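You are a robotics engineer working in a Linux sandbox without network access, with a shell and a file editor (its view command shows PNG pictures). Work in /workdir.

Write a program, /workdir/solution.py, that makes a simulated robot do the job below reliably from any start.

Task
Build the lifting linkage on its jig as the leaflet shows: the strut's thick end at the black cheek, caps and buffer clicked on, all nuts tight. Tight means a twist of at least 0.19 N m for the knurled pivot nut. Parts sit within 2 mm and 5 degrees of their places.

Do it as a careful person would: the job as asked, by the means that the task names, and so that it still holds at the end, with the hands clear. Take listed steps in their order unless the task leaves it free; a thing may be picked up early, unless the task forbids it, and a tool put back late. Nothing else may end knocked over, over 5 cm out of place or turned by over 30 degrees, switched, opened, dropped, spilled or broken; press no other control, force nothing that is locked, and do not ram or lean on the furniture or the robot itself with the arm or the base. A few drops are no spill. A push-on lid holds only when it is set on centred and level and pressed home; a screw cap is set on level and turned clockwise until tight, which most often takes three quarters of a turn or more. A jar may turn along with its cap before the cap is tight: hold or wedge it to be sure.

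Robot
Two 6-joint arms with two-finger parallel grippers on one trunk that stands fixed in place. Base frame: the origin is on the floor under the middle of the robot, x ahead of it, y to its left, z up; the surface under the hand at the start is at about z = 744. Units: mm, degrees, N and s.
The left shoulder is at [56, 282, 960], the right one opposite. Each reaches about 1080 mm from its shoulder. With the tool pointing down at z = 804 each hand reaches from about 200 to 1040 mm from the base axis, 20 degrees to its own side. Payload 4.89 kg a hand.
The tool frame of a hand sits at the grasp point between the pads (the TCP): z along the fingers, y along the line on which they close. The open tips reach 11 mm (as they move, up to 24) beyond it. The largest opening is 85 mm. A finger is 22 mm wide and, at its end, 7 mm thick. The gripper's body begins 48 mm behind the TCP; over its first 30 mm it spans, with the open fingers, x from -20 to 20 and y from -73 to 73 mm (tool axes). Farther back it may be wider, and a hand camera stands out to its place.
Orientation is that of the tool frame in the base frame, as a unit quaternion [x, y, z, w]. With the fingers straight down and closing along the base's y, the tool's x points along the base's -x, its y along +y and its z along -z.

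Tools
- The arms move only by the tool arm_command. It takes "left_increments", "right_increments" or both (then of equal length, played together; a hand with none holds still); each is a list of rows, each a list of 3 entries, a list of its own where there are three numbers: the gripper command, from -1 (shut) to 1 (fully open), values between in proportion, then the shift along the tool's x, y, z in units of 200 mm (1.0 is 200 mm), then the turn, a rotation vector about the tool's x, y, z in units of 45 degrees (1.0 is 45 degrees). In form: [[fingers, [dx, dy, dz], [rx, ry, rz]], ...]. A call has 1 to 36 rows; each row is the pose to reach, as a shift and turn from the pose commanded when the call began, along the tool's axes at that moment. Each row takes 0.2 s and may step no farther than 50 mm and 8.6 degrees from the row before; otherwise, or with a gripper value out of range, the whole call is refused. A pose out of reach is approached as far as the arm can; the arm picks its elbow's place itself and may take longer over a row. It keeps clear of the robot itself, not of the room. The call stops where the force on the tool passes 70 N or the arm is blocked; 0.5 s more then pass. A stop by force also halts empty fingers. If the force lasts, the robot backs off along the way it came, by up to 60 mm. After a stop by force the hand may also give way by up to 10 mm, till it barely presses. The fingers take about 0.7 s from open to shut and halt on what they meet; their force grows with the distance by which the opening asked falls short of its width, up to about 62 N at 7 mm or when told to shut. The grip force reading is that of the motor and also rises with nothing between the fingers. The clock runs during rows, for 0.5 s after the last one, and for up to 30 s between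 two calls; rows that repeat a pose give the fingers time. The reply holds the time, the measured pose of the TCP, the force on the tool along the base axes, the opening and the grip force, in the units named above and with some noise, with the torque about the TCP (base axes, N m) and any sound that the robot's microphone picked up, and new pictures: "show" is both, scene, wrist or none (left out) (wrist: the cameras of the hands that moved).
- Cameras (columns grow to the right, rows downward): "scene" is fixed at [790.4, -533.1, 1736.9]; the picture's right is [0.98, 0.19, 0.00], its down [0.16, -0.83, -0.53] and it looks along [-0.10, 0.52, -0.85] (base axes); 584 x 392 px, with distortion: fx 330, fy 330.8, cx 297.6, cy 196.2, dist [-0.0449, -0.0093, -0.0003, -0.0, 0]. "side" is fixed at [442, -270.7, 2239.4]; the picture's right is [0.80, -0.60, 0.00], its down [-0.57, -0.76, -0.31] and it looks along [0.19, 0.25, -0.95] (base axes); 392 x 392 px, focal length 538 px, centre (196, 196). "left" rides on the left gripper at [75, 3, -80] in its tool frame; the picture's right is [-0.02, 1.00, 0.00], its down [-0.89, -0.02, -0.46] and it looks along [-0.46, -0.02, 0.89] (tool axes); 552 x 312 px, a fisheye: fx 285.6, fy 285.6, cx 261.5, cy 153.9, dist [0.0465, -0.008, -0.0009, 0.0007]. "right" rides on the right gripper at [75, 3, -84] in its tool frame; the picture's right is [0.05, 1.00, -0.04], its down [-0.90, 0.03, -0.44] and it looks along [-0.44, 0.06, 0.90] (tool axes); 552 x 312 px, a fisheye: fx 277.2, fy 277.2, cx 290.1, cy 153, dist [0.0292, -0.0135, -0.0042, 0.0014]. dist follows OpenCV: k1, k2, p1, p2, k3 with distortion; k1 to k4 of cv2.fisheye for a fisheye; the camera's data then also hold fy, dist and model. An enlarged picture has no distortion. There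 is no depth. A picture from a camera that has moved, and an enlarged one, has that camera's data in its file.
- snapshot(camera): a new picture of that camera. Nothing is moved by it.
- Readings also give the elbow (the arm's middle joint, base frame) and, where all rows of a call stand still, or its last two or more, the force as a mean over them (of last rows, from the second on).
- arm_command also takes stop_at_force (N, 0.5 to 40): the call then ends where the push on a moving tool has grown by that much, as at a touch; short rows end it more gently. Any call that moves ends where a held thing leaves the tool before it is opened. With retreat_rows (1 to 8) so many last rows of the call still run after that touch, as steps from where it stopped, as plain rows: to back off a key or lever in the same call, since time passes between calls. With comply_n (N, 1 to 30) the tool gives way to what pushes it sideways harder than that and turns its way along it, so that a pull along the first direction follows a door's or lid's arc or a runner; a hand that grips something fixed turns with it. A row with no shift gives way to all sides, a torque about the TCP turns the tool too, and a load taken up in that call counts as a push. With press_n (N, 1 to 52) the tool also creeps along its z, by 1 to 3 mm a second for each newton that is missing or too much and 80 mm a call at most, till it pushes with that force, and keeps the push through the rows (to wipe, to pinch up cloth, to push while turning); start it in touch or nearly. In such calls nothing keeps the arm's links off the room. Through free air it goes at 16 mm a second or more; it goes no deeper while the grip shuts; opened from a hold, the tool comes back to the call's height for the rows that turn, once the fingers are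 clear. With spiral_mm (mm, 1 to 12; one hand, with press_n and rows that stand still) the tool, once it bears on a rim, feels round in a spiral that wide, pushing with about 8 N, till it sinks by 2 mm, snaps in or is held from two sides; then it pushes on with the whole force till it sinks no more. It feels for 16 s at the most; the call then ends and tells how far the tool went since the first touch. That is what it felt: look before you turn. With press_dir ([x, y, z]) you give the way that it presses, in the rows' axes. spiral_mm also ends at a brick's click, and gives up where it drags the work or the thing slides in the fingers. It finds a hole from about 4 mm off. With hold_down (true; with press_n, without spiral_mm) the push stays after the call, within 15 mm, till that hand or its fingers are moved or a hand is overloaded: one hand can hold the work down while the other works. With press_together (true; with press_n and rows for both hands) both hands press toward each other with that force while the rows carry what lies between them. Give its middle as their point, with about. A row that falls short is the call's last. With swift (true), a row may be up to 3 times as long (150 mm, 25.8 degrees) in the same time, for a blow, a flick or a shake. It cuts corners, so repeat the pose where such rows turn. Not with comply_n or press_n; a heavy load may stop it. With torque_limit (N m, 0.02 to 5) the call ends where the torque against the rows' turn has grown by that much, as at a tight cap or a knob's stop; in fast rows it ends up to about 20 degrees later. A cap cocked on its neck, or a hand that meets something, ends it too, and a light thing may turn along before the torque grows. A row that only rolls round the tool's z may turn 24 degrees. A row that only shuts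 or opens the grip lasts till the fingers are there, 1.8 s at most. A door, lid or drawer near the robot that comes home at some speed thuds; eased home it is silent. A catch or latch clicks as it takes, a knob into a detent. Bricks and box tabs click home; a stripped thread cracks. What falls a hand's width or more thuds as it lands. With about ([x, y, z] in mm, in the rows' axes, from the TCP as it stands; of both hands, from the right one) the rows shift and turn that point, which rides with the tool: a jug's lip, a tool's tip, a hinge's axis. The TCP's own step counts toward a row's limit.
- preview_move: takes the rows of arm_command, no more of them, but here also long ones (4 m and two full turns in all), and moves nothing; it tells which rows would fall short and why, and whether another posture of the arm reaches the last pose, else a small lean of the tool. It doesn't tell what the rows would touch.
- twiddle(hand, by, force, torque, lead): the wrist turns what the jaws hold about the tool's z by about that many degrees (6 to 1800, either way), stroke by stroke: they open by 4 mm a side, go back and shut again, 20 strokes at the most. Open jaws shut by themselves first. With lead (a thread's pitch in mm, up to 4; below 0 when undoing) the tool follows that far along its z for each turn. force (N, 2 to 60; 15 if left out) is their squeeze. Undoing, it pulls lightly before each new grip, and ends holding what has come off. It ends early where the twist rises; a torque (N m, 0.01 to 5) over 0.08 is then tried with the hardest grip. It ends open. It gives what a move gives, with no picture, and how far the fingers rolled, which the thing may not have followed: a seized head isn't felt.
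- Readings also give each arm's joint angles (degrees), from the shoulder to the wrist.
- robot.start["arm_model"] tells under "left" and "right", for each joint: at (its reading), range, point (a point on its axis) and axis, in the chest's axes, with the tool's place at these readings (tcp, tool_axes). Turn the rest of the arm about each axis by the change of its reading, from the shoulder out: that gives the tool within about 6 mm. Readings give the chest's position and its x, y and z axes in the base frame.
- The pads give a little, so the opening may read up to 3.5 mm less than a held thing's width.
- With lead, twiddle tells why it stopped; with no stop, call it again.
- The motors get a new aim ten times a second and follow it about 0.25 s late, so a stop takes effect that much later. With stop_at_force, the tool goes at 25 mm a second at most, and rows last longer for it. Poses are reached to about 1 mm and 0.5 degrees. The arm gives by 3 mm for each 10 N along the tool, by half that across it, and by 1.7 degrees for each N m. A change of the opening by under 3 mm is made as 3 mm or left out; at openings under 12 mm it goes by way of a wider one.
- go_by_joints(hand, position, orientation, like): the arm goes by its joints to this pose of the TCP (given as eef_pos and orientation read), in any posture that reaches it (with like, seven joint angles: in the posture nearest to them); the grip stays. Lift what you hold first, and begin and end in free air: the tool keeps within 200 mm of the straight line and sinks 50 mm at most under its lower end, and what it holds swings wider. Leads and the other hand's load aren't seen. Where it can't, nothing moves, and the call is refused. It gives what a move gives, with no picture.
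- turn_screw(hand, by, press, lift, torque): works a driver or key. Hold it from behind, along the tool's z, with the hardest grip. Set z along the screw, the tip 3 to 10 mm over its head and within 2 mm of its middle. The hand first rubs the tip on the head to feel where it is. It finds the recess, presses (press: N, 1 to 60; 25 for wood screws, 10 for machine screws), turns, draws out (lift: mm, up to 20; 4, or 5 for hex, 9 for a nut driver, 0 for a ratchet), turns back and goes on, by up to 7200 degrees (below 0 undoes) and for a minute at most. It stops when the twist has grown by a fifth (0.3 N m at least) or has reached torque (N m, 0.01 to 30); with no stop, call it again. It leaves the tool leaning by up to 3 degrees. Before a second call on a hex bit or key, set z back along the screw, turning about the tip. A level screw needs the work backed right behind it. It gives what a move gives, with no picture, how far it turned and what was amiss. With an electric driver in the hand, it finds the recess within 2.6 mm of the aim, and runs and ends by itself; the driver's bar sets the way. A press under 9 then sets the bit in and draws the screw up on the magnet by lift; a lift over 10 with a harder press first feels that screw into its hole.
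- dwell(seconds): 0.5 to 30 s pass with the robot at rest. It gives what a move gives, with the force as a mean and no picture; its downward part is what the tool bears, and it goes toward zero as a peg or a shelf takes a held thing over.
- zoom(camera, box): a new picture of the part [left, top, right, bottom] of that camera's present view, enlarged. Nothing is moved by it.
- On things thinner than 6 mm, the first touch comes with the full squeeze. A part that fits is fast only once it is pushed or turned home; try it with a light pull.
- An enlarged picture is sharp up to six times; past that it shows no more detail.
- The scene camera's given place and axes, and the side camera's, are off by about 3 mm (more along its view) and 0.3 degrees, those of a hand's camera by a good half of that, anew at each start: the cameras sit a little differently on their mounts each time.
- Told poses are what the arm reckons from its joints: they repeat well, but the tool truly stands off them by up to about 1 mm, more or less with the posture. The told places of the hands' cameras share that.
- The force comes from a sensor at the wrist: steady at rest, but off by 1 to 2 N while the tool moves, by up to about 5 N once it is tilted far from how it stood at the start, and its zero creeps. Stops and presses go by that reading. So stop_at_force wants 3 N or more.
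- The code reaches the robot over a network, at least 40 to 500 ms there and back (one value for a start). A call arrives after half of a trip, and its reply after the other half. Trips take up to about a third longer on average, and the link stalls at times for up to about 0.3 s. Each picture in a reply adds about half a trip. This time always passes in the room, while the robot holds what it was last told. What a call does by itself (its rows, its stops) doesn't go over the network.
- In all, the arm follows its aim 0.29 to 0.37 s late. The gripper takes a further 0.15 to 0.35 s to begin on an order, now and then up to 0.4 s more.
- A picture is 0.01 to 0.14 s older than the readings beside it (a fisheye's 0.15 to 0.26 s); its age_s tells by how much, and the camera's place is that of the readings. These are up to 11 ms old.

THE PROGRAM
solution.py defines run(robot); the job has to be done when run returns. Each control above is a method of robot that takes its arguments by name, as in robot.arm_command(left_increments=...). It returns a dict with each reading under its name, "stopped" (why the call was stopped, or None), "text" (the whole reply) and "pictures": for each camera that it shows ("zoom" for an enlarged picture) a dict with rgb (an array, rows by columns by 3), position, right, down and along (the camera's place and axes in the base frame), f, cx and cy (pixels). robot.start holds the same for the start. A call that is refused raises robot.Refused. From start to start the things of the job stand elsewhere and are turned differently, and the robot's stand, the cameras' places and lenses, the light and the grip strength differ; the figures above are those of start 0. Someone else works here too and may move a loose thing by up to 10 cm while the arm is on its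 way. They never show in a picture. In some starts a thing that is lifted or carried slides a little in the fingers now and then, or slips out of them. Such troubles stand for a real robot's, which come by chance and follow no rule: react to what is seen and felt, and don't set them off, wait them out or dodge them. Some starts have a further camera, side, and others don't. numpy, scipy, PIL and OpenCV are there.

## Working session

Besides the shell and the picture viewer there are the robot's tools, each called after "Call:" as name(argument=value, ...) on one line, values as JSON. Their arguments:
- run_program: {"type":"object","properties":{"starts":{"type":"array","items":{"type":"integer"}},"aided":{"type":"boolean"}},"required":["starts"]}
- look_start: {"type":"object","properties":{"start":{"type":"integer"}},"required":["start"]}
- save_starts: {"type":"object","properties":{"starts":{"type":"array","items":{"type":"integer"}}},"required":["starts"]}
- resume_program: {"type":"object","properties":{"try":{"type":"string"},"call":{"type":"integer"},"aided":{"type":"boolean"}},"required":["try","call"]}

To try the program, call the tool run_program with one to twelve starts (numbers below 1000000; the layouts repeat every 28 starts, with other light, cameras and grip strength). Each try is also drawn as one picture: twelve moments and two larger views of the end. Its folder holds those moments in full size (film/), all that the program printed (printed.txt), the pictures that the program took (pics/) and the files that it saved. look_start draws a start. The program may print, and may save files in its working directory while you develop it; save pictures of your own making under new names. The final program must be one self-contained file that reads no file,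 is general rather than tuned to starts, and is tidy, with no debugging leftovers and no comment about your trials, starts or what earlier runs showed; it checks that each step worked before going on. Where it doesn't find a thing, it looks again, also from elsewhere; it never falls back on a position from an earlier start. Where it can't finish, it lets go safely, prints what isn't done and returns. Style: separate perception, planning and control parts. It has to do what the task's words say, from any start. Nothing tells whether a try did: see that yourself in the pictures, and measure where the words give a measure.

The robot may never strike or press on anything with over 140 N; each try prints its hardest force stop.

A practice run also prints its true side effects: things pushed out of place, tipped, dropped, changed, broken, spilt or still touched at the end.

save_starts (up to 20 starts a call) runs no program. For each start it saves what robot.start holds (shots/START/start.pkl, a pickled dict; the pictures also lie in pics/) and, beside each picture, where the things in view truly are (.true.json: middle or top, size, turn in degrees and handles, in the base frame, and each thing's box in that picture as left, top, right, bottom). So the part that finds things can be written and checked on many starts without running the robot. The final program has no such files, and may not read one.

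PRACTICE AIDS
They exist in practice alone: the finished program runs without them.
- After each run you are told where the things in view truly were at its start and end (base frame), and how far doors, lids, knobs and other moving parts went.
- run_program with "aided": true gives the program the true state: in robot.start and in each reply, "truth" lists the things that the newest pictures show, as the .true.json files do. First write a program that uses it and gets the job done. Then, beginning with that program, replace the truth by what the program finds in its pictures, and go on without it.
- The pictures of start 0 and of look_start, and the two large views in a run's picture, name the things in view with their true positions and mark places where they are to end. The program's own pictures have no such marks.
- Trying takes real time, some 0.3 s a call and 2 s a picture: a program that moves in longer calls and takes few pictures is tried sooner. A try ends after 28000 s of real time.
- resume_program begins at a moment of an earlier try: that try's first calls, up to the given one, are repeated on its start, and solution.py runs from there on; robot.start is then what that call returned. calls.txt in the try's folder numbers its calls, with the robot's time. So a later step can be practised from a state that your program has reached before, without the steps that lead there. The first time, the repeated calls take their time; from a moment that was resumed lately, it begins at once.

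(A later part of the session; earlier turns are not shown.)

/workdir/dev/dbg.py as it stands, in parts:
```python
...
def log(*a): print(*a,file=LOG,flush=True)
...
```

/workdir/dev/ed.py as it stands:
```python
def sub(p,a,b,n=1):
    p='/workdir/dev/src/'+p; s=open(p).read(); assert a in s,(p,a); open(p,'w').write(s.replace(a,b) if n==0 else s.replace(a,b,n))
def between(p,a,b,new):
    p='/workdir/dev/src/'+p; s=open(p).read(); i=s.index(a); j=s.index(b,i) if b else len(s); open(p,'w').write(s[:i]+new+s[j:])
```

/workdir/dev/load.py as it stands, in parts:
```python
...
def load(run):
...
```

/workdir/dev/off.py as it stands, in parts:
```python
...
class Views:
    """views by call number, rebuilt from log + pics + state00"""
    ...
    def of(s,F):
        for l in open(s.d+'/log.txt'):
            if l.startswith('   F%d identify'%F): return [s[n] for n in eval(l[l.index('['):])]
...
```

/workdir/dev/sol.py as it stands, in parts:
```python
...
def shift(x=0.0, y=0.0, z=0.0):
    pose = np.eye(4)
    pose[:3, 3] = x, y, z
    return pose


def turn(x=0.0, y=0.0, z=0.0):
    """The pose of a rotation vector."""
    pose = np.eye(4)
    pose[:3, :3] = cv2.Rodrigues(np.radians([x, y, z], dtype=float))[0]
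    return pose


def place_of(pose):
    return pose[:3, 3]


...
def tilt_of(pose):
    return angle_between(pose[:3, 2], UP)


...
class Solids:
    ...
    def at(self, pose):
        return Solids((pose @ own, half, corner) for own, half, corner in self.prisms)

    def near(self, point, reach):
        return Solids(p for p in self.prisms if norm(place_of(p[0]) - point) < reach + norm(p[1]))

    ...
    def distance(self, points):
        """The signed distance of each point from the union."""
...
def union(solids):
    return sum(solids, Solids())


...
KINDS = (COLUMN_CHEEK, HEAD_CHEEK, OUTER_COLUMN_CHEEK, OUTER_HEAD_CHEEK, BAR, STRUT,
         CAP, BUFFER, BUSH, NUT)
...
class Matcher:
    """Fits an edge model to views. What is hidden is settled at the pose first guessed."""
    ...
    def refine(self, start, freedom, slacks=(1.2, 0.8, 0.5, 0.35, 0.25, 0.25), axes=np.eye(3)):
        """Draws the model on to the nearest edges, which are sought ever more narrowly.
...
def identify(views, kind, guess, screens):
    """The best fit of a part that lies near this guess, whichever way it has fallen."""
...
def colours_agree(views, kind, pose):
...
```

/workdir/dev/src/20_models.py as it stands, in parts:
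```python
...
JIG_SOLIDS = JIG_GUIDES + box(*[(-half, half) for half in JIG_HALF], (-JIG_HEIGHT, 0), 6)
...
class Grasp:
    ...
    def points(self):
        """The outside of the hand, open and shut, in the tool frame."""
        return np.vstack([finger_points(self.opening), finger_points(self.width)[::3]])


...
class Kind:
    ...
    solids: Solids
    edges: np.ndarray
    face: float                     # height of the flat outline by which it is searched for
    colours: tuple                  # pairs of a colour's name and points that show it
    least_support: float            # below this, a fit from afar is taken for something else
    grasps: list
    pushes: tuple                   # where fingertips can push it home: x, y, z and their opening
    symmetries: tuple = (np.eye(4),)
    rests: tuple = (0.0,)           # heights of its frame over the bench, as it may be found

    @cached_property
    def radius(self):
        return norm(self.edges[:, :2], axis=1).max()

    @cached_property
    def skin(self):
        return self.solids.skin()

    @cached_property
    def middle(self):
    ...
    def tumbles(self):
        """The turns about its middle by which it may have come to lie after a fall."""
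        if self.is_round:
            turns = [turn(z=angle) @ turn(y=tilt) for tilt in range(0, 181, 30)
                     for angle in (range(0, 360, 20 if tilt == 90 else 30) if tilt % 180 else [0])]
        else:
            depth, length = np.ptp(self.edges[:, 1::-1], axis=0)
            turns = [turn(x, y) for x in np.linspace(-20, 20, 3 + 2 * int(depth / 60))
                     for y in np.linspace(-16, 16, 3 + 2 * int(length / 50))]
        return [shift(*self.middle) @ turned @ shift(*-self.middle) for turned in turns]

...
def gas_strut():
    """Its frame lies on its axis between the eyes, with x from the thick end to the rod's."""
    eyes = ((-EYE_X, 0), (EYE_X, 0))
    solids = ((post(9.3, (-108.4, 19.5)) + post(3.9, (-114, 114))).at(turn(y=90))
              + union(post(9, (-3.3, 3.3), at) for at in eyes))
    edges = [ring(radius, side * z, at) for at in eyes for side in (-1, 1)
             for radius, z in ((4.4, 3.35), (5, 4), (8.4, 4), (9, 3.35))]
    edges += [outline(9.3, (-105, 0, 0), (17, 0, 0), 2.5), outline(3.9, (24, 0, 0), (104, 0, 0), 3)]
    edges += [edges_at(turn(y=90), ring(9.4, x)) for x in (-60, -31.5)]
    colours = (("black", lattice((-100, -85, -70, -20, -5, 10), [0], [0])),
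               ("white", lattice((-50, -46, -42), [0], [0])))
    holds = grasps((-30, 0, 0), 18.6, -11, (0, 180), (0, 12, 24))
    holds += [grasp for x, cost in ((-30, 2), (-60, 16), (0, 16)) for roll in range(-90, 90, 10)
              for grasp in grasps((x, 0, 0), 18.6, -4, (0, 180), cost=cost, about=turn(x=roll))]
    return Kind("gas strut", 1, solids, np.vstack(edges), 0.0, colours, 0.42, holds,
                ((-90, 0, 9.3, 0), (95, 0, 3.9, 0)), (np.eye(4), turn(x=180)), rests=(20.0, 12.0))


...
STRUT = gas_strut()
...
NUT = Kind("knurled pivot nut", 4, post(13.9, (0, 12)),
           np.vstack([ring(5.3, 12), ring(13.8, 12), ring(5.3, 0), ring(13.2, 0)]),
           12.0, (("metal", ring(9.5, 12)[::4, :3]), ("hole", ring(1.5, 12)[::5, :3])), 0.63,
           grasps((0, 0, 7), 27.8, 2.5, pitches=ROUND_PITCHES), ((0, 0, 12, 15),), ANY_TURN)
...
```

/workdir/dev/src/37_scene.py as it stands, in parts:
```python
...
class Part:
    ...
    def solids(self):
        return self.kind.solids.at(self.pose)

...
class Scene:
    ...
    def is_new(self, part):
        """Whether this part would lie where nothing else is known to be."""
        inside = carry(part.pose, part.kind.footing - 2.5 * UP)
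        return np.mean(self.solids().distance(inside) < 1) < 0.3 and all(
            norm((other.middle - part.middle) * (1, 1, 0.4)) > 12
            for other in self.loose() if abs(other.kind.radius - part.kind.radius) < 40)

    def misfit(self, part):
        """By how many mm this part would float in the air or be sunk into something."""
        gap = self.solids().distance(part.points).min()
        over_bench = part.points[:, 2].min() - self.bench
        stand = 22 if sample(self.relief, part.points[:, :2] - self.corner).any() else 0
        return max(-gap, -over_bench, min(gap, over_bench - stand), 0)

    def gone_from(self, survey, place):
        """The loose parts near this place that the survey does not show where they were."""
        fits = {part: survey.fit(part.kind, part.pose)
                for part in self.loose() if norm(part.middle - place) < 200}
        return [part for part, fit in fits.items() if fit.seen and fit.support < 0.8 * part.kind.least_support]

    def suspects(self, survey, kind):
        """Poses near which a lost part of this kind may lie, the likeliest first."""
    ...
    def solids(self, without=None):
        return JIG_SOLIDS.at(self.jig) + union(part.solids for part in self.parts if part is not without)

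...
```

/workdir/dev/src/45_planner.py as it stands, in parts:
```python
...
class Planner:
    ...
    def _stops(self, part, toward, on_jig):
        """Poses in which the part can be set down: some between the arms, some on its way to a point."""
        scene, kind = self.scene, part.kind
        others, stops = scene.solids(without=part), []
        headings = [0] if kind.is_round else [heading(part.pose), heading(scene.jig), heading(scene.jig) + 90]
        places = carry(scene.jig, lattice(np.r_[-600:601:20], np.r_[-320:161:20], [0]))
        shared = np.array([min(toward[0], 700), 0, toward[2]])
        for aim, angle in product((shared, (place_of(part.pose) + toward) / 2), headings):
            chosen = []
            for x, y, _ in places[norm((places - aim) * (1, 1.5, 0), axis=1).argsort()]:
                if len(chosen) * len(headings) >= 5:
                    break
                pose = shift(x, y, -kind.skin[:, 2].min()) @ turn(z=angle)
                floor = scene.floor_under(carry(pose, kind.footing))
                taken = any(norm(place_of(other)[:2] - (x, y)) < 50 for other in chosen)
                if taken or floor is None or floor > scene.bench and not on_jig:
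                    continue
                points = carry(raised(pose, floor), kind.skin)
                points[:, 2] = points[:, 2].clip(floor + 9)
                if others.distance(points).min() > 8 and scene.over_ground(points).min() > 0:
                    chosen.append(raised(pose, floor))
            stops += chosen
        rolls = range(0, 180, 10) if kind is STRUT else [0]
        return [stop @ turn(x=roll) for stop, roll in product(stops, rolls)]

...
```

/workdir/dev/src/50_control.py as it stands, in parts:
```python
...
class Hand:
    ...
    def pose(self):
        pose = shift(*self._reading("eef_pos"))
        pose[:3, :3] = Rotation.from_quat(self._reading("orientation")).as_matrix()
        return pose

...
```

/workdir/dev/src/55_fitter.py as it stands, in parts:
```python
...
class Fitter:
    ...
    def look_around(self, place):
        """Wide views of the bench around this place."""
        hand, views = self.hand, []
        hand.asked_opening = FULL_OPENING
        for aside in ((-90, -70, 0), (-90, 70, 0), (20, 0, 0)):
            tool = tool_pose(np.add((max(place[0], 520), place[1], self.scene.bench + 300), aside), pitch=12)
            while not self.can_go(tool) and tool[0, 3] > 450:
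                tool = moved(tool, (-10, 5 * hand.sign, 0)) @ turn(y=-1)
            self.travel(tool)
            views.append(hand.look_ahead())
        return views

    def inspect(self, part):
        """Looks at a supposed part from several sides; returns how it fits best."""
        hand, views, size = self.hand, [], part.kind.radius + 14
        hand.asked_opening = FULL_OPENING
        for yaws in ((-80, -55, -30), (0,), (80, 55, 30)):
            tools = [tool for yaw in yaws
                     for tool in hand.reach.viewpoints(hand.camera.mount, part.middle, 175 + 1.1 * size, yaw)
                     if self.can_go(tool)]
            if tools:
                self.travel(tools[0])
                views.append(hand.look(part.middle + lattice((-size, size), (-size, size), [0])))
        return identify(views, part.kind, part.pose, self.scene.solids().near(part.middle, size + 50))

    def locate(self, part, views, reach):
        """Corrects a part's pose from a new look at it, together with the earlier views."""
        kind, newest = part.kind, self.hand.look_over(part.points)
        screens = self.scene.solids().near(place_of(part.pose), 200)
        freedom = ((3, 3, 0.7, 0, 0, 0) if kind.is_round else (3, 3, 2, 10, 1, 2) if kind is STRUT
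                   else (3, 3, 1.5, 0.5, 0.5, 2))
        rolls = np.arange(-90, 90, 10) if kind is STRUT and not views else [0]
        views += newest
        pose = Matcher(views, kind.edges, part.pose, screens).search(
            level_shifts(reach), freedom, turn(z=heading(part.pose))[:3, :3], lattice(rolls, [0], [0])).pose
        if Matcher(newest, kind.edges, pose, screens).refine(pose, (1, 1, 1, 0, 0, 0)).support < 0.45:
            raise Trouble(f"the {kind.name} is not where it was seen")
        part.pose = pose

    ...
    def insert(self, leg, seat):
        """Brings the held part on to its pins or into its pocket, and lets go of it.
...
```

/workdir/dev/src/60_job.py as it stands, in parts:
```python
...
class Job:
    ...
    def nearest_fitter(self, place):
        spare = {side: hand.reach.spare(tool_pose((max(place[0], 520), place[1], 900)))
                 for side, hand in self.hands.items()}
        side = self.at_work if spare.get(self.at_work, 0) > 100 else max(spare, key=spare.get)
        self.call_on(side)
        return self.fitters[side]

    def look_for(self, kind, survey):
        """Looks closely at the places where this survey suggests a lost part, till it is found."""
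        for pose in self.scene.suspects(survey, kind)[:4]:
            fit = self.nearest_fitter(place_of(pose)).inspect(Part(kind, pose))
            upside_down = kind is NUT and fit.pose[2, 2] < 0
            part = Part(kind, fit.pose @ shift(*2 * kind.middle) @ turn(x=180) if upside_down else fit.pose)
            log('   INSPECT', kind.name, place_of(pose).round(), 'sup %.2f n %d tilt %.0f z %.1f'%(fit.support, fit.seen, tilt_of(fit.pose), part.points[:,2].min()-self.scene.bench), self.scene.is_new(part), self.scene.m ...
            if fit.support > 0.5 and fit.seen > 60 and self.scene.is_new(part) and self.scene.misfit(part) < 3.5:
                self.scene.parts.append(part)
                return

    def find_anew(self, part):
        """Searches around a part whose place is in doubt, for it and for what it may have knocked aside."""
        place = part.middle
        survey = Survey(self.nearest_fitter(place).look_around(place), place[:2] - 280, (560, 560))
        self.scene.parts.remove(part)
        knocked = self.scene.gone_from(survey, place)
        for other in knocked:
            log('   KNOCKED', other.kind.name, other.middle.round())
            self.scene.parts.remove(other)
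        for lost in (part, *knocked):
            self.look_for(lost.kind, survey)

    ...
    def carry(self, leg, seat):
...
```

```bash
cd /workdir && cat dev/t8.py dev/t9.py; cat dev/t10.py dev/t11.py; cat runs/025_start33/log.txt | tail -40; echo; cat runs/025_start5/log.txt | cut -c1-200 | tail -90
```

```text
from off import *
def desc(l,sc):
    if not l: return None
    p=l.part; return (p.kind.name,l.side,'cost',round(l.cost),'w',l.grasp.width,lean_and_yaw(p.pose@l.taken_as@l.grasp.tool).round(),lean_and_yaw(l.goal@l.grasp.tool).round(),place_of(l.goal).round(),round(tilt_of(l.goal)),round(carry(l.goal,p.kind.skin)[:,2].min()-sc.bench,1))
if __name__=='__main__':
  W=Views('020_start17'); sc,kind,S=survey_of(W,474); print([(place_of(p).round(),round(heading(p))) for p in sc.suspects(S,kind)[:3]])
  for run,st,k,F in (('020_start4',9,BUSH,None),('020_start17',6,BUFFER,None),('020_start17',13,OUTER_HEAD_CHEEK,269),('020_start5',4,CAP,None),('020_start18',4,CAP,None),('020_start5',11,BAR,310)):
    job=unp(run,'state%02d'%st); sc=job.scene; p=sc.loose(k)[0]
    if F: p.pose=pickle.load(open('/workdir/runs/'+run+'/fits.pkl','rb'))[F]['pose']
    t=time.time(); print(run,desc(job.planner.best_leg([p],sc.jig@leaflet()[st].pose),sc),'%.1fs'%(time.time()-t))
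  W=Views('020_start18'); S=Survey([W[n] for n in sorted(W.info)[2:14]]); sc=W.job.scene; print([place_of(p).round() for p in sc.suspects(S,OUTER_COLUMN_CHEEK)[:3]])
from off import *
ims=[]
for run in sys.argv[1:]:
    job=unp(run,'state00'); sc=job.scene; pl=job.planner; H=sc.heights(None)
    im=np.dstack([np.uint8(np.clip(H*4,0,255))]*3); im[...,1]+=np.uint8((sc.room>0)&(H==0))*40; im=np.ascontiguousarray(im); out=[]; t0=time.time(); tr=0
    for seat in leaflet():
        for k in range(6):
            way=sc.in_the_way_of(seat); goal=sc.jig@seat.pose
            leg=pl.best_leg(way) if way and way[0].kind is not seat.kind else pl.best_leg(sc.loose(seat.kind),goal)
            p=leg.part; hold=inv(leg.grasp.tool); t=time.time()
            r=pl.carrying_route(leg.side,raised(p.pose@leg.taken_as@leg.grasp.tool,25),raised(leg.goal@leg.grasp.tool,seat.entry+14 if leg.is_last else 20),p,hold); tr+=time.time()-t
            z=[carry(q@hold,p.kind.skin)[:,2].min()-sc.bench for q in r]; sp=min(pl.reaches[leg.side].spare(q) for q in r)
            out.append('%s %d:%.0f/%.0f/%.0f%s'%(p.kind.name.split()[-1],len(r),np.median(z),max(z),z[-1],' SPARE%.0f'%sp if sp<5 else ''))
            cv2.polylines(im,[np.int32([place_of(q)[:2]-sc.corner for q in r])],False,{CAP:(255,60,60),BUFFER:(255,255,0),BUSH:(255,150,0),NUT:(0,200,255)}.get(p.kind,(255,0,255)),2)
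            p.pose=leg.goal
            if leg.is_last: p.seat=seat; break
    print(run,'%.0fs route %.1fs'%(time.time()-t0,tr),' '.join(out)); ims.append(np.ascontiguousarray(im.transpose(1,0,2)[::-1,::-1])[60:-60,120:-120])
show(ims,2,0.5)
from off import *
W=Views('025_start33'); job=unp('025_start33','state02'); sc=job.scene
part=sc.loose(STRUT)[0]; views=[W[100],W[101]]
others=sc.solids(without=part).near(place_of(part.pose),200)
A=turn(z=heading(part.pose))[:3,:3]
f=Matcher(views,STRUT.edges,part.pose,others+part.solids).search(level_shifts(6),(3,3,2,10,1,2),A,lattice(np.arange(-90,90,10),[0],[0]))
print(f.support,f.seen,turn_of(inv(part.pose)@f.pose))
m=Matcher(views,STRUT.edges,f.pose,others+STRUT.solids.at(f.pose))
g=m.refine(f.pose,(3,3,2,10,1,2),axes=A); print(g.support,g.seen,turn_of(inv(part.pose)@g.pose),place_of(g.pose))
ims=[]
for v,e,s in m.shown:
    E=edges_at(g.pose,e); P=v.edge_points(E); px=v.project(P); w=v.nearest_edges(px,v.edge_normals(P,E[:,3:6]),max(1,.25*s))[1]
    im=cv2.resize(v.rgb,None,fx=2,fy=2,interpolation=cv2.INTER_CUBIC)
    for p,x in zip(px,w): cv2.circle(im,tuple(np.int32(2*p+1)),1,(0,255,0) if x>.5 else (255,0,0),-1)
    ims.append(im); print(v.faint,s)
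show(ims,2,1)
from off import *
for d in sorted(glob.glob('/workdir/runs/02[135]_*')):
    fs=sorted(glob.glob(d+'/pics/*_zoom.png'),key=lambda f:int(f.split('/')[-1].split('_')[0]))
    def m(f):
        rgb=cv2.imread(f); return 4*float(np.median(np.sqrt((gradients(rgb)[0][::4,::4]**2).mean(2))))
    im=cv2.imread(fs[2])
    print(d[-11:],'overview',np.round([m(f) for f in fs[1:12:3]],1),'close',np.round(np.percentile([m(f) for f in fs[24:70:3]],(10,50,90)),1),'bench',np.median(im[150:400,150:400].reshape(-1,3),0)[::-1])
   SUSPECTS 650 [[504.0, -266.0, 752.0], [507.0, -279.0, 782.0]]
  #651 arm r rows 16  t 1403.1 r8 p [483.8, -214.5, 981.7] F [0.0, -0.3, -0.4] M [0.06, -0.02, 0.0] o 85.3 0.1 
  #653 arm r rows 15  t 1407.0 r2 p [450.9, -277.3, 982.8] F [-0.5, 0.4, -0.3] M [-0.05, -0.08, 0.01] o 85.3 0.0 
  #655 arm r rows 15  t 1410.9 r2 p [505.9, -320.2, 983.2] F [-1.0, 1.0, 0.0] M [-0.14, -0.15, -0.01] o 85.3 0.1 
   F67 identify [652, 654, 656]
   INSPECT gas strut [ 504. -266.  752.] sup 0.46 n 1487 tilt 11 z 0.5 True True
  #657 arm r rows 25  t 1420.4 r4 p [486.0, -229.1, 1013.3] F [-0.3, 0.2, -0.8] M [-0.01, -0.05, -0.02] o 85.3 0.1 
  #659 arm r rows 15  t 1424.2 r2 p [453.5, -290.8, 1013.1] F [-0.2, 0.7, -0.8] M [-0.07, -0.02, -0.02] o 85.3 0.0 
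  #661 arm r rows 15  t 1428.1 r2 p [509.4, -334.2, 1013.4] F [-1.1, 1.0, -0.7] M [-0.14, -0.16, -0.02] o 85.3 0.0 
   F68 identify [658, 660, 662]
   INSPECT gas strut [ 507. -279.  782.] sup 0.48 n 1498 tilt 4 z -0.5 True True
TROUBLE Trouble ('no gas strut is found within reach',)
  #663 arm r rows 14  t 1436.1 r3 p [418.8, -559.9, 1091.2] F [-0.3, 1.2, 0.0] M [-0.16, -0.05, -0.01] o 85.3 0.1 
  #664 arm l rows 7  t 1438.3 r1 p [593.4, 548.2, 1052.1] F [-1.6, 0.0, 0.9] M [0.03, -0.26, 0.02] o 85.3 0.1 
  #666 arm l rows 8  t 1440.7 r1 p [592.3, 328.9, 1053.1] F [-1.7, 0.5, 0.7] M [-0.02, -0.25, 0.01] o 85.3 0.1 
  #668 arm l rows 8  t 1443.1 r1 p [592.2, 108.0, 1052.5] F [-1.3, 0.5, 0.2] M [-0.06, -0.18, 0.01] o 85.3 0.0 
  #670 arm l rows 7  t 1445.3 r1 p [781.4, 108.6, 1063.6] F [-1.4, 0.1, 0.5] M [0.01, -0.23, -0.01] o 85.3 0.1 
  #672 arm l rows 8  t 1447.8 r1 p [781.2, 328.0, 1064.0] F [-1.2, -0.3, 0.5] M [0.05, -0.19, -0.01] o 85.3 0.1 
  #674 arm l rows 8  t 1450.2 r1 p [780.5, 548.5, 1063.1] F [-1.3, -0.3, 0.2] M [0.05, -0.17, -0.01] o 85.3 0.1 
  #676 arm l rows 11  t 1453.2 r1 p [420.3, 558.6, 1088.4] F [-0.8, -0.3, 0.7] M [0.04, -0.1, 0.01] o 85.3 0.0 
  #677 arm r rows 7  t 1455.3 r1 p [587.7, -550.7, 1061.1] F [-1.7, 0.3, -1.3] M [-0.03, -0.16, -0.02] o 85.3 0.1 
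  #679 arm r rows 8  t 1457.9 r1 p [586.7, -331.3, 1062.4] F [-1.5, 0.3, -0.9] M [-0.02, -0.15, -0.01] o 85.3 0.1 
  #681 arm r rows 8  t 1460.3 r1 p [587.0, -110.8, 1063.5] F [-1.2, 0.9, -1.4] M [-0.1, -0.1, 0.0] o 85.3 0.1 
  #683 arm r rows 7  t 1462.5 r1 p [774.2, -111.9, 1071.2] F [-1.5, 0.9, -0.7] M [-0.11, -0.2, 0.01] o 85.3 0.2 
  #685 arm r rows 8  t 1465.0 r1 p [774.2, -331.0, 1071.9] F [-0.4, 0.7, -0.9] M [-0.07, -0.03, 0.0] o 85.3 0.1 
  #687 arm r rows 8  t 1467.4 r1 p [772.4, -551.6, 1072.9] F [-1.1, 0.8, 0.1] M [-0.11, -0.15, -0.02] o 85.3 0.1 
   SUSPECTS 688 [[505.0, -268.0, 761.0], [957.0, -115.0, 794.0]]
  #689 arm r rows 16  t 1485.4 r8 p [485.5, -217.2, 989.5] F [-0.1, 0.4, -0.2] M [-0.04, -0.05, -0.03] o 85.3 0.1 
  #691 arm r rows 15  t 1489.3 r2 p [451.5, -279.5, 991.7] F [-0.3, 0.7, -0.5] M [-0.08, -0.06, -0.02] o 85.3 0.1 
  #693 arm r rows 15  t 1493.2 r2 p [507.7, -322.0, 992.0] F [-1.1, 0.8, 0.2] M [-0.11, -0.17, -0.02] o 85.3 0.1 
   F69 identify [690, 692, 694]
   INSPECT gas strut [ 505. -268.  761.] sup 0.46 n 1490 tilt 10 z 0.0 True True
  #695 arm r rows 19  t 1501.3 r4 p [873.3, -80.6, 1013.2] F [-0.1, 0.7, -0.2] M [-0.09, -0.03, -0.03] o 85.3 0.1 
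  #697 arm r rows 9  t 1504.0 r1 p [879.6, -126.3, 1018.1] F [-1.2, 0.4, 0.0] M [-0.06, -0.18, -0.02] o 85.3 0.0 
  #699 arm r rows 17  t 1508.3 r2 p [944.0, -257.1, 982.5] F [-1.1, -0.2, -1.4] M [0.1, -0.16, -0.05] o 85.3 0.0 
   F70 identify [696, 698, 700]
   INSPECT gas strut [ 957. -115.  794.] sup 0.36 n 1578 tilt 43 z 22.4 True True
TROUBLE Trouble ('no gas strut is found within reach',)
  #701 arm r rows 17  t 1516.8 r4 p [418.4, -557.9, 1091.0] F [-0.8, 0.1, -0.1] M [0.0, -0.12, -0.01] o 85.3 0.1 
END real 1330 cpu 375 mem 574

   F206 check_hold sup 0.73 n 186 [0.42 0.04 0.  ] [ 0.12  0.05 -0.09]
   F207 check_hold sup 0.74 n 186 [0.32 0.04 0.23] [ 0.05 -0.08 -0.08]
  #550 arm l rows 5  t 1002.2 r1 p [793.1, 382.3, 800.9] F [-0.3, 0.1, -0.6] M [-0.01, -0.06, -0.04] o 56.0 31.1 
   F208 check_hold sup 0.79 n 186 [ 0.01 -0.    0.  ] [0.06 0.01 0.01]
   F209 check_hold sup 0.81 n 186 [-0.1   0.01  0.24] [-0.01 -0.14  0.02]
  #552 arm l rows 19  t 1007.0 r3 p [774.9, 99.6, 843.7] F [-0.5, 0.7, 0.0] M [-0.09, -0.07, -0.03] o 56.0 31.4 
   F210 check_hold sup 0.75 n 186 [-0.01 -0.    0.  ] [ 0.05  0.01 -0.01]
   F211 check_hold sup 0.77 n 186 [-0.13  0.01  0.24] [-0.01 -0.14  0.  ]
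   F212 locate_jig sup 0.69 n 297 [-0.12  0.48  0.  ] [0.   0.   0.05]
  #555 arm l rows 3  t 1008.8 r1 p [775.3, 100.4, 833.9] F [-0.5, 0.1, 0.2] M [0.0, -0.09, -0.04] o 56.0 31.9 
   gap 26.24
  #556 arm l rows 7 {'stop_at_force': 8.0} t 1011.0 r3 p [775.2, 100.2, 807.2] F [-1.1, -0.1, 2.5] M [0.02, -0.18, -0.06] o 56.0 31.5 
   gap -0.46
   gap -0.46
   gap -0.46
  #557 arm l rows 2  t 1012.6 r4 p [775.4, 100.4, 806.2] F [-0.9, 0.2, 1.0] M [-0.02, -0.15, -0.02] o 63.3 0.0 
  #558 arm l rows 5  t 1014.4 r1 p [774.9, 100.3, 841.6] F [0.0, 0.3, 0.4] M [-0.03, -0.02, -0.04] o 63.3 0.0 
   F213 locate_jig sup 0.70 n 431 [-0.07  0.12  0.  ] [ 0.    0.   -0.01]
   F214 looks_seated sup 0.74 n 167 [ 0.11 -0.04  0.07] [-0.09  0.   -0.  ]
SEAT 13 outer head cheek on its pins call 560 cpu 147 {'snapshot': 1, 'arm_command': 705, 'zoom': 169} t= 1014.4
TROUBLE Trouble ('there is no way to its seat',)
  #561 arm l rows 17  t 1019.2 r2 p [418.2, 559.3, 1087.9] F [-0.1, -0.6, 0.4] M [0.11, -0.04, -0.02] o 63.3 0.0 
 LEG right outer head cheek last cost 0.9 w 56 [ 673. -423.  754.] [-1. -0. 39.] -> [ 758.9 -178.8  786.1] [-0. -0. -3.]
  #562 arm r rows 14  t 1023.4 r2 p [671.5, -424.1, 838.9] F [-1.5, -0.5, 0.7] M [0.06, -0.19, -0.01] o 62.6 0.1 
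   F215 locate sup 0.98 n 186 [-0.5   0.31  0.69] [ 0.14  0.19 -0.02]
   F216 locate sup 0.98 n 186 [-0.   -0.    0.01] [ 0.  0. -0.]
  #564 arm r rows 5  t 1025.3 r1 p [672.2, -422.2, 797.6] F [-1.0, -0.7, 0.8] M [0.1, -0.12, -0.01] o 62.6 0.0 
   F217 locate sup 0.86 n 372 [-0.05  0.14 -0.43] [0.32 0.18 0.  ]
   F218 locate sup 0.99 n 186 [-0.1   0.05 -0.15] [-0.  0.  0.]
  #566 arm r rows 6 {'stop_at_force': 6.0} t 1027.5 r1 p [672.7, -422.3, 775.6] F [-0.6, -0.1, 0.9] M [0.0, -0.08, -0.01] o 62.6 0.0 
  #567 arm r rows 2  t 1030.0 r2 p [672.6, -422.2, 775.7] F [-0.6, -0.1, 0.8] M [-0.01, -0.04, -0.01] o 56.0 31.6 
   F219 check_hold sup 0.91 n 168 [0.23 0.31 0.  ] [-0.07  0.08 -0.06]
   F220 check_hold sup 0.92 n 168 [0.14 0.31 0.19] [-0.02 -0.02 -0.07]
  #569 arm r rows 5  t 1032.0 r1 p [672.6, -422.3, 800.3] F [-1.0, -0.6, -1.3] M [0.1, -0.13, -0.02] o 56.0 31.9 
   F221 check_hold sup 0.90 n 168 [0.01 0.   0.  ] [-0.02 -0.01 -0.  ]
   F222 check_hold sup 0.91 n 168 [-0.09  0.    0.2 ] [ 0.03 -0.11 -0.01]
  #571 arm r rows 18  t 1035.3 r2 p [738.6, -258.9, 826.7] F [-1.7, -0.7, 0.1] M [0.1, -0.22, -0.02] o 7.7 1.8 stopped in row 13 (right hand): the held thing left the tool; the commanded pose is now t
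TROUBLE Trouble ('the right arm was stopped (stopped in row 13 (right hand): the held thing left the tool; the commanded pose is now the measured one)',)
  #572 arm r rows 2  t 1037.1 r1 p [738.4, -258.4, 826.8] F [-1.3, -1.1, 0.2] M [0.16, -0.17, -0.01] o 62.6 0.1 
  #573 arm r rows 5  t 1038.9 r1 p [738.2, -258.3, 861.9] F [-1.3, -0.4, 0.0] M [0.05, -0.18, -0.02] o 62.6 0.0 
  #574 arm r rows 10  t 1042.3 r1 p [648.1, -328.1, 1042.1] F [-1.7, -0.4, -0.7] M [0.07, -0.2, -0.04] o 85.0 0.1 
  #576 arm r rows 8  t 1044.8 r1 p [648.8, -189.3, 1042.9] F [-1.6, -0.9, -0.1] M [0.12, -0.22, -0.05] o 85.0 0.1 
  #578 arm r rows 8  t 1047.2 r1 p [758.5, -258.5, 1043.2] F [-2.0, -0.1, -0.3] M [0.0, -0.26, -0.02] o 85.0 0.1 
   SUSPECTS 579 [[726.0, -290.0, 742.0], [751.0, -283.0, 742.0], [737.0, -120.0, 754.0], [756.0, -183.0, 783.0]]
  #580 arm r rows 16  t 1053.3 r2 p [730.0, -263.5, 908.5] F [-0.7, -0.2, 1.1] M [0.04, -0.09, 0.0] o 85.0 0.0 
  #582 arm r rows 14  t 1057.1 r1 p [701.9, -281.8, 909.0] F [-1.4, -0.1, 0.7] M [0.02, -0.17, -0.02] o 85.0 0.1 
  #584 arm r rows 15  t 1061.0 r2 p [713.1, -311.9, 908.6] F [-1.0, 0.0, 0.4] M [-0.02, -0.13, -0.01] o 85.0 0.2 
   F223 identify [581, 583, 585]
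   INSPECT outer head cheek [ 726. -290.  742.] sup 0.97 n 558 tilt 0 z -0.1 True True
 LEG right outer head cheek last cost 1.4 w 56 [ 726. -290.  742.] [-0. -0. 16.] -> [ 758.9 -178.8  786.1] [-0. -0. -3.]
  #586 arm r rows 13  t 1067.7 r3 p [726.2, -290.5, 828.8] F [-1.3, -0.1, 0.8] M [0.0, -0.18, -0.01] o 63.3 0.0 
   F224 locate sup 0.99 n 186 [-0.14 -0.04 -0.11] [-0.03  0.11 -0.02]
   F225 locate sup 0.99 n 186 [-0. -0.  0.] [-0.  0.  0.]
  #588 arm r rows 5  t 1069.7 r1 p [725.8, -289.8, 786.0] F [-0.9, -0.7, 0.7] M [0.1, -0.1, 0.0] o 63.3 0.1 
   F226 locate sup 0.97 n 372 [ 0.05  0.06 -0.08] [ 0.06  0.01 -0.  ]
   F227 locate sup 0.99 n 186 [ 0.05  0.06 -0.06] [ 0. -0.  0.]
  #590 arm r rows 6 {'stop_at_force': 6.0} t 1071.8 r1 p [726.2, -289.6, 763.5] F [-1.0, -0.4, 0.8] M [0.04, -0.12, -0.01] o 63.3 0.0 
  #591 arm r rows 2  t 1074.1 r1 p [726.2, -289.7, 763.5] F [-0.7, -0.6, 0.5] M [0.11, -0.06, -0.01] o 56.0 31.4 
   F228 check_hold sup 0.88 n 168 [0.2  0.19 0.  ] [-0.08  0.12  0.07]
   F229 check_hold sup 0.92 n 168 [0.04 0.18 0.33] [ 0.01 -0.05  0.06]
  #593 arm r rows 5  t 1076.1 r1 p [725.7, -289.7, 788.1] F [-0.9, -0.1, -1.2] M [0.01, -0.11, -0.02] o 56.0 31.5 
   F230 check_hold sup 0.87 n 168 [ 0.01 -0.01  0.  ] [-0.05  0.03  0.01]
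   F231 check_hold sup 0.91 n 168 [-0.16 -0.02  0.36] [ 0.04 -0.16  0.01]
  #595 arm r rows 10  t 1078.6 r2 p [753.7, -196.8, 845.2] F [-1.1, -1.0, 0.5] M [0.16, -0.15, -0.01] o 0.0 20.4 stopped in row 8 (right hand): the held thing left the tool; the commanded pose is now 
TROUBLE Trouble ('the right arm was stopped (stopped in row 8 (right hand): the held thing left the tool; the commanded pose is now the measured one)',)
  #596 arm r rows 2  t 1080.6 r1 p [753.7, -197.2, 845.2] F [-1.2, -0.8, 0.8] M [0.11, -0.15, -0.01] o 62.6 0.0 
  #597 arm r rows 5  t 1082.4 r1 p [753.7, -197.3, 880.0] F [-1.1, -0.2, -0.4] M [0.03, -0.13, -0.01] o 62.6 0.0 
  #598 arm r rows 9  t 1085.5 r1 p [663.1, -266.2, 1042.9] F [-0.9, 0.1, -0.8] M [-0.01, -0.09, -0.03] o 85.0 0.0 
  #600 arm r rows 8  t 1088.0 r1 p [663.4, -126.8, 1042.0] F [-1.5, -0.8, -0.1] M [0.11, -0.21, -0.04] o 85.0 0.0 
  #602 arm r rows 8  t 1090.5 r1 p [772.7, -195.7, 1042.5] F [-2.1, -0.3, 0.0] M [0.03, -0.29, -0.04] o 85.0 0.0 
   SUSPECTS 603 [[746.0, -281.0, 743.0], [772.0, -282.0, 742.0], [758.0, -178.0, 783.0], [980.0, -37.0, 754.0]]
  #604 arm r rows 16  t 1096.7 r3 p [748.8, -255.4, 909.7] F [-1.2, -0.1, 0.6] M [0.02, -0.15, 0.01] o 85.0 0.0 
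  #606 arm r rows 15  t 1100.6 r2 p [721.3, -272.7, 908.5] F [-0.6, -0.1, 0.3] M [0.02, -0.06, -0.03] o 85.0 0.1 
  #608 arm r rows 15  t 1104.6 r2 p [733.7, -303.0, 909.3] F [-1.3, -0.1, 0.6] M [0.01, -0.16, 0.0] o 85.0 0.2 
   F232 identify [605, 607, 609]
   INSPECT outer head cheek [ 746. -281.  743.] sup 0.94 n 558 tilt 0 z -0.3 True True
TROUBLE Trouble ('no outer head cheek is found within reach',)
TROUBLE Trouble ('no outer head cheek is found within reach',)
TROUBLE Trouble ('no outer head cheek is found within reach',)
TROUBLE Trouble ('no outer head cheek is found within reach',)
TROUBLE Trouble ('no outer head cheek is found within reach',)
TROUBLE Trouble ('no outer head cheek is found within reach',)
TROUBLE Trouble ('no outer head cheek is found within reach',)
TROUBLE Trouble ('no outer head cheek is found within reach',)
TROUBLE Trouble ('no outer head cheek is found within reach',)
TROUBLE Trouble ('no outer head cheek is found within reach',)
TROUBLE Trouble ('no outer head cheek is found within reach',)
TROUBLE Trouble ('no outer head cheek is found within reach',)
  #610 arm r rows 14  t 1113.6 r4 p [419.7, -560.4, 1090.2] F [-0.9, -0.4, 0.4] M [0.07, -0.1, -0.01] o 85.0 0.0 
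END real 1123 cpu 160 mem 559
```

```bash
cd /workdir/dev && cp -r src src_v025 && cat > /tmp/e1.py <<'EOF'
import sys; sys.path.insert(0,'/workdir/dev')
from ed import *
sub('20_models.py','''    rests: tuple = (0.0,)           # heights of its frame over the bench, as it may be found
''','''    rests: tuple = (0.0,)           # heights of its frame over the bench, as it may be found
    rolls: tuple = ()               # the angles about its length at which it may lie, if it can roll
    least_close_support: float = 0.45
''')
sub('20_models.py','''            turns = [turn(x, y) for x in np.linspace(-20, 20, 3 + 2 * int(depth / 60))
                     for y in np.linspace(-16, 16, 3 + 2 * int(length / 50))]
''','''            turns = [turn(y=pitch) @ turn(x=roll)
                     for roll in self.rolls[::2] or np.linspace(-20, 20, 3 + 2 * int(depth / 60))
                     for pitch in np.linspace(-16, 16, 3 + 2 * int(length / 50))]
''')
sub('20_models.py','''(np.eye(4), turn(x=180)), rests=(20.0, 12.0))''','''(np.eye(4), turn(x=180)),
                rests=(20.0, 12.0), rolls=tuple(range(-80, 91, 10)), least_close_support=0.33)''')
sub('45_planner.py','''        rolls = range(0, 180, 10) if kind is STRUT else [0]
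        return [stop @ turn(x=roll) for stop, roll in product(stops, rolls)]''','''        return [stop @ turn(x=roll) for stop, roll in product(stops, kind.rolls or [0])]''')
sub('55_fitter.py','''(3, 3, 2, 10, 1, 2) if kind is STRUT
''','''(3, 3, 2, 10, 1, 2) if kind.rolls
''')
sub('55_fitter.py','''        rolls = np.arange(-90, 90, 10) if kind is STRUT and not views else [0]
''','''        rolls = kind.rolls if kind.rolls and not views else [0]
''')
sub('55_fitter.py','''        if Matcher(newest, kind.edges, pose, screens).refine(pose, (1, 1, 1, 0, 0, 0)).support < 0.45:
''','''        check = Matcher(newest, kind.edges, pose, screens).refine(pose, (1, 1, 1, 0, 0, 0))
        if check.support < kind.least_close_support:
''')
sub('55_fitter.py','''        """Looks at a supposed part from several sides; returns how it fits best."""''','''        """Views of a supposed part from several sides."""''')
sub('55_fitter.py','''        return identify(views, part.kind, part.pose, self.scene.solids().near(part.middle, size + 50))
''','''        return views
''')
between('60_job.py','''            fit = self.nearest_fitter(place_of(pose)).inspect''','''    def find_anew''','''            views = self.nearest_fitter(place_of(pose)).inspect(Part(kind, pose))
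            if self.scene.confirm(Part(kind, pose), views):
                return

''')
sub('37_scene.py','''        gap = self.solids().distance(part.points).min()
        over_bench''','''        gap = self.solids().distance(part.points).min()
        fixed = JIG_SOLIDS.at(self.jig) + union(other.solids for other in self.parts if other.seat)
        over_bench''')
sub('37_scene.py','''        return max(-gap, -over_bench, min(gap, over_bench - stand), 0)
''','''        return max(-fixed.distance(part.points).min(), -over_bench, min(gap, over_bench - stand), 0)

    def confirm(self, part, views):
        """Takes in a supposed part, as these close views show it to lie; tells whether they bear it out."""
        kind = part.kind
        fit = identify(views, kind, part.pose, self.solids().near(part.middle, kind.radius + 64))
        upside_down = kind is NUT and fit.pose[2, 2] < 0
        part.pose = fit.pose @ shift(*2 * kind.middle) @ turn(x=180) if upside_down else fit.pose
        log('   INSPECT', kind.name, place_of(part.pose).round(), 'sup %.2f n %d tilt %.0f z %.1f'%(fit.support, fit.seen, tilt_of(fit.pose), part.points[:,2].min()-self.bench), self.is_new(part), self.misfit(part)<3.5, kind.is_round or colours_agree(views, kind, part.pose))
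        is_there = (fit.support > kind.least_close_support + 0.05 and fit.seen > 60
                    and (kind.is_round or colours_agree(views, kind, part.pose))
                    and self.is_new(part) and self.misfit(part) < 3.5)
        if is_there:
            self.parts.append(part)
        return is_there
''')
sub('37_scene.py','''        return [part for part, fit in fits.items() if fit.seen and fit.support < 0.8 * part.kind.least_support]
''','''        return [part for part, fit in fits.items() if fit.seen and fit.support < 0.8 * part.kind.least_support
                or abs(carry(fit.pose, part.kind.skin) - part.points)[:, :2].max() > 4]
''')
EOF
python3 /tmp/e1.py && python3 build.py dbg nonut && grep -n "INSPECT\|KNOCK\|SUSPECTS\|TROUBLE" ../runs/025_start5/log.txt | grep -v "no way to" | cut -c1-170 | head -30;  grep -n "INSPECT\|identify" ../runs/025_start33/log.txt | cut -c1-120 | head -40; cat load.py
```

```text
429:TROUBLE Trouble ('the right arm was stopped (stopped in row 9 (right hand): the held thing left the tool; the commanded pose is now the measured one)',)
436:   SUSPECTS 336 [[617.0, 124.0, 742.0], [722.0, 170.0, 742.0], [693.0, 147.0, 743.0], [654.0, 129.0, 743.0]]
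441:   INSPECT linkage bar [617. 124. 742.] sup 0.81 n 1086 tilt 0 z -0.1 True False
446:   INSPECT linkage bar [722. 170. 742.] sup 0.56 n 558 tilt 4 z -21.8 False False
451:   INSPECT linkage bar [693. 147. 743.] sup 0.56 n 555 tilt 4 z -21.4 False False
456:   INSPECT linkage bar [654. 129. 743.] sup 0.49 n 748 tilt 3 z -12.5 True False
470:   SUSPECTS 385 [[617.0, 125.0, 741.0], [723.0, 172.0, 742.0], [579.0, -151.0, 741.0], [657.0, 130.0, 742.0]]
475:   INSPECT linkage bar [617. 125. 741.] sup 0.76 n 1086 tilt 1 z -0.7 True False
481:   INSPECT linkage bar [723. 172. 742.] sup 0.53 n 644 tilt 2 z -8.7 True False
486:   INSPECT linkage bar [ 579. -151.  741.] sup 0.38 n 1086 tilt 5 z -1.9 True True
491:   INSPECT linkage bar [657. 130. 742.] sup 0.50 n 741 tilt 3 z -13.8 True False
497:TROUBLE Trouble ('the linkage bar is not where it was seen',)
501:   SUSPECTS 420 [[616.0, 125.0, 742.0], [551.0, 118.0, 742.0], [671.0, -143.0, 761.0], [698.0, 176.0, 742.0]]
506:   INSPECT linkage bar [616. 125. 742.] sup 0.74 n 1086 tilt 1 z -1.3 True True
521:   SUSPECTS 452 [[551.0, 117.0, 742.0], [723.0, 171.0, 742.0], [516.0, 121.0, 743.0], [570.0, 133.0, 741.0]]
526:   INSPECT linkage bar [551. 117. 742.] sup 0.71 n 1086 tilt 0 z -1.6 True True
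670:TROUBLE Trouble ('the right arm was stopped (stopped in row 13 (right hand): the held thing left the tool; the commanded pose is now the measured one)',)
676:   SUSPECTS 579 [[726.0, -290.0, 742.0], [751.0, -283.0, 742.0], [737.0, -120.0, 754.0], [756.0, -183.0, 783.0]]
681:   INSPECT outer head cheek [ 726. -290.  742.] sup 0.97 n 558 tilt 0 z -0.1 True True
697:TROUBLE Trouble ('the right arm was stopped (stopped in row 8 (right hand): the held thing left the tool; the commanded pose is now the measured one)',)
703:   SUSPECTS 603 [[746.0, -281.0, 743.0], [772.0, -282.0, 742.0], [758.0, -178.0, 783.0], [980.0, -37.0, 754.0]]
708:   INSPECT outer head cheek [ 746. -281.  743.] sup 0.94 n 558 tilt 0 z -0.3 True True
709:TROUBLE Trouble ('no outer head cheek is found within reach',)
710:TROUBLE Trouble ('no outer head cheek is found within reach',)
711:TROUBLE Trouble ('no outer head cheek is found within reach',)
712:TROUBLE Trouble ('no outer head cheek is found within reach',)
713:TROUBLE Trouble ('no outer head cheek is found within reach',)
714:TROUBLE Trouble ('no outer head cheek is found within reach',)
715:TROUBLE Trouble ('no outer head cheek is found within reach',)
716:TROUBLE Trouble ('no outer head cheek is found within reach',)
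113:   F28 identify [109, 111, 113]
114:   INSPECT gas strut [ 504. -264.  751.] sup 0.46 n 1491 tilt 18 z -2.3 True True
118:   F29 identify [115, 117, 119]
119:   INSPECT gas strut [ 566. -120.  742.] sup 0.21 n 1058 tilt 22 z -21.8 True False
123:   F30 identify [121, 123, 125]
124:   INSPECT gas strut [662.  -2. 793.] sup 0.23 n 1541 tilt 38 z 49.9 True False
143:   F31 identify [153, 155, 157]
144:   INSPECT gas strut [ 504. -266.  761.] sup 0.46 n 1505 tilt 3 z -0.7 True True
148:   F32 identify [159, 161, 163]
149:   INSPECT gas strut [ 679. -138.  770.] sup 0.28 n 1362 tilt 8 z -6.5 False False
153:   F33 identify [165, 167, 169]
154:   INSPECT gas strut [ 993. -139.  743.] sup 0.33 n 1528 tilt 19 z -34.5 True False
158:   F34 identify [171, 173, 175]
159:   INSPECT gas strut [ 958. -115.  792.] sup 0.66 n 1853 tilt 63 z -28.7 True False
179:   F35 identify [203, 205, 207]
180:   INSPECT gas strut [ 504. -266.  751.] sup 0.46 n 1497 tilt 4 z -0.4 True True
184:   F36 identify [209, 211, 213]
185:   INSPECT gas strut [ 504. -251.  752.] sup 0.45 n 1503 tilt 10 z -1.3 True True
189:   F37 identify [215, 217, 219]
190:   INSPECT gas strut [ 990. -138.  743.] sup 0.58 n 1915 tilt 62 z -34.3 True False
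194:   F38 identify [221, 223, 225]
195:   INSPECT gas strut [ 508. -280.  793.] sup 0.30 n 1512 tilt 10 z 4.5 True True
215:   F39 identify [253, 255, 257]
216:   INSPECT gas strut [ 504. -266.  752.] sup 0.46 n 1489 tilt 12 z -0.6 True True
220:   F40 identify [259, 261, 263]
221:   INSPECT gas strut [ 972. -127.  772.] sup 0.62 n 1827 tilt 63 z -29.1 True False
225:   F41 identify [265, 267, 269]
226:   INSPECT gas strut [672.   8. 770.] sup 0.38 n 709 tilt 18 z -10.8 False False
230:   F42 identify [271, 273, 275]
231:   INSPECT gas strut [ 992. -138.  743.] sup 0.58 n 1886 tilt 62 z -32.3 True False
251:   F43 identify [303, 305, 307]
252:   INSPECT gas strut [ 504. -266.  761.] sup 0.47 n 1489 tilt 14 z -1.6 True True
272:   F44 identify [335, 337, 339]
273:   INSPECT gas strut [ 504. -266.  752.] sup 0.46 n 1499 tilt 12 z -0.6 True True
277:   F45 identify [341, 343, 345]
278:   INSPECT gas strut [ 973. -250.  782.] sup 0.24 n 1486 tilt 26 z 27.1 True False
282:   F46 identify [347, 349, 351]
283:   INSPECT gas strut [ 507. -281.  792.] sup 0.29 n 1508 tilt 15 z 4.7 True True
303:   F47 identify [379, 381, 383]
304:   INSPECT gas strut [ 504. -266.  761.] sup 0.47 n 1499 tilt 6 z -1.1 True True
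import sys,glob,pickle,json,time
sys.path[:0]=['/workdir/dev','/workdir/tools']
from sol import *
from mont import mont
from truth import things
np.set_printoptions(suppress=True, precision=2, linewidth=200)
class Cam(HandCamera):
    def __init__(s,told): s.told_mount=s.mount=told; s.white=np.full(3,230.)
def load(run):
    if not run.startswith('/'): run='/workdir/runs/'+run
    P=pickle.load(open(run+'/pics.pkl','rb')); files=sorted(glob.glob(run+'/pics/*_zoom.json'),key=lambda f:int(f.split('/')[-1].split('_')[0]))
    J=[(json.load(open(f)),f) for f in files]
    cams={}; V=[]; k=0
    for p in P:
        pic=dict(p['picture'])
        for kk in range(k,len(J)):
            if np.allclose(J[kk][0]['position'],pic['position']) and np.allclose(J[kk][0]['along'],pic['along']): break
        else: V.append(None); continue
        k=kk+1
        pic['rgb']=cv2.imread(J[kk][1][:-4]+'png')[...,::-1].copy()
        c=cams.setdefault(p['cam'],Cam(p['told'])); c.mount=p['mount']
        v=View(pic,c,p['opening']); v.n=p['n']; v.file=J[kk][1][:-4]+'png'; V.append(v)
    return V,list(cams.values())
def save(name,rgb): cv2.imwrite('/workdir/view/'+name+'.png',np.uint8(np.clip(rgb,0,255))[...,::-1])
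def draw(view,items,img=None,scale=1):
    img=cv2.resize(view.rgb,None,fx=scale,fy=scale,interpolation=cv2.INTER_CUBIC) if img is None else img
    for edges,pose,col in items:
        for u,v in (view.project(view.edge_points(edges_at(pose,edges)))+.5)*scale-.5:
            if 0<=u<img.shape[1]-1 and 0<=v<img.shape[0]-1: img[int(round(v)),int(round(u))]=col
    return img
```

```bash
cd /workdir/dev && cat > t12.py <<'EOF'
from off import *
# colours_agree on past identify results of non-round kinds
for d in sorted(glob.glob('/workdir/runs/0[12][01359]_*')):
    run=d.split('/')[-1]
    if int(run[:3])<19: continue
    try: F=pickle.load(open(d+'/fits.pkl','rb'))
    except Exception as e: continue
    W=None; out=[]
    ins=[l for l in open(d+'/log.txt') if 'INSPECT' in l]; j=-1
    for i,f in enumerate(F):
        if f['who']!='identify': continue
        j+=1
        if 'kind' not in f: continue
        k=[k for k in KINDS if k.name==f['kind']][0]
        if k.is_round or j>=len(ins): continue
        sup=float(ins[j].split('sup')[1].split()[0])
        if sup<0.36 or len(out)>9: continue
        try:
            W=W or Views(run); views=W.of(i)
        except Exception as e: print(run,e); break
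        out.append('%s %.2f %s %s'%(k.name.replace(' cheek','').replace('linkage ','').replace('gas ',''),sup,''.join(x[0] for x in ins[j].split()[-2:]),'COL' if colours_agree(views,k,f['pose']) else 'no'))
    if out: print(run,'; '.join(out))
EOF
python3 t12.py
```

```text
019_start1 strut 0.55 -F no
019_start19 pinned head 0.73 9T COL
019_start4 pinned column 0.73 9T COL; pinned head 0.72 -T COL
020_start1 pinned column 0.70 TT COL; pinned column 0.69 TT COL; pinned head 0.79 TT COL; pinned head 0.80 TT COL; strut 0.50 TT COL; bar 0.72 TT COL; bar 0.71 TT COL
020_start17 bar 0.41 TF COL; bar 0.42 TF COL; bar 0.41 TF COL; bar 0.42 TF COL; bar 0.55 FF COL; bar 0.41 TF COL; bar 0.42 TF COL; bar 0.80 TT COL; bar 0.80 TT COL; outer column 0.72 TT COL
020_start18 pinned column 0.68 TT COL; pinned head 0.68 TT COL; strut 0.66 TT COL; bar 0.66 TT COL; bar 0.69 TT COL; outer column 0.66 TF COL; outer column 0.41 TF COL; outer column 0.44 TF COL; outer column 0.66 TF COL; outer column 0.46 TT COL
020_start4 pinned column 0.70 TT COL
020_start5 pinned head 0.77 TT COL; strut 0.74 TT COL; bar 0.78 TT COL; bar 0.78 TT COL; bar 0.81 FF COL; bar 0.70 TT COL
020_start6 strut 0.68 TT COL; outer head 0.88 TT COL
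021_start12 pinned head 0.77 TT COL
023_start11 outer column 0.83 TT COL
023_start13 bar 0.82 TT COL
025_start17 pinned column 0.72 TT COL
025_start29 pinned column 0.73 TT COL
025_start33 strut 0.46 TT COL; strut 0.46 TT COL; strut 0.66 TF no; strut 0.46 TT COL; strut 0.45 TT COL; strut 0.58 TF no; strut 0.46 TT COL; strut 0.62 TF no; strut 0.38 FF COL; strut 0.58 TF no
025_start36 pinned head 0.74 TT COL
025_start38 outer head 0.91 TT COL
025_start5 bar 0.81 TF COL; bar 0.56 FF COL; bar 0.56 FF COL; bar 0.49 TF COL; bar 0.76 TF COL; bar 0.53 TF COL; bar 0.38 TT COL; bar 0.50 TF COL; bar 0.74 TT COL; bar 0.71 TT COL
```

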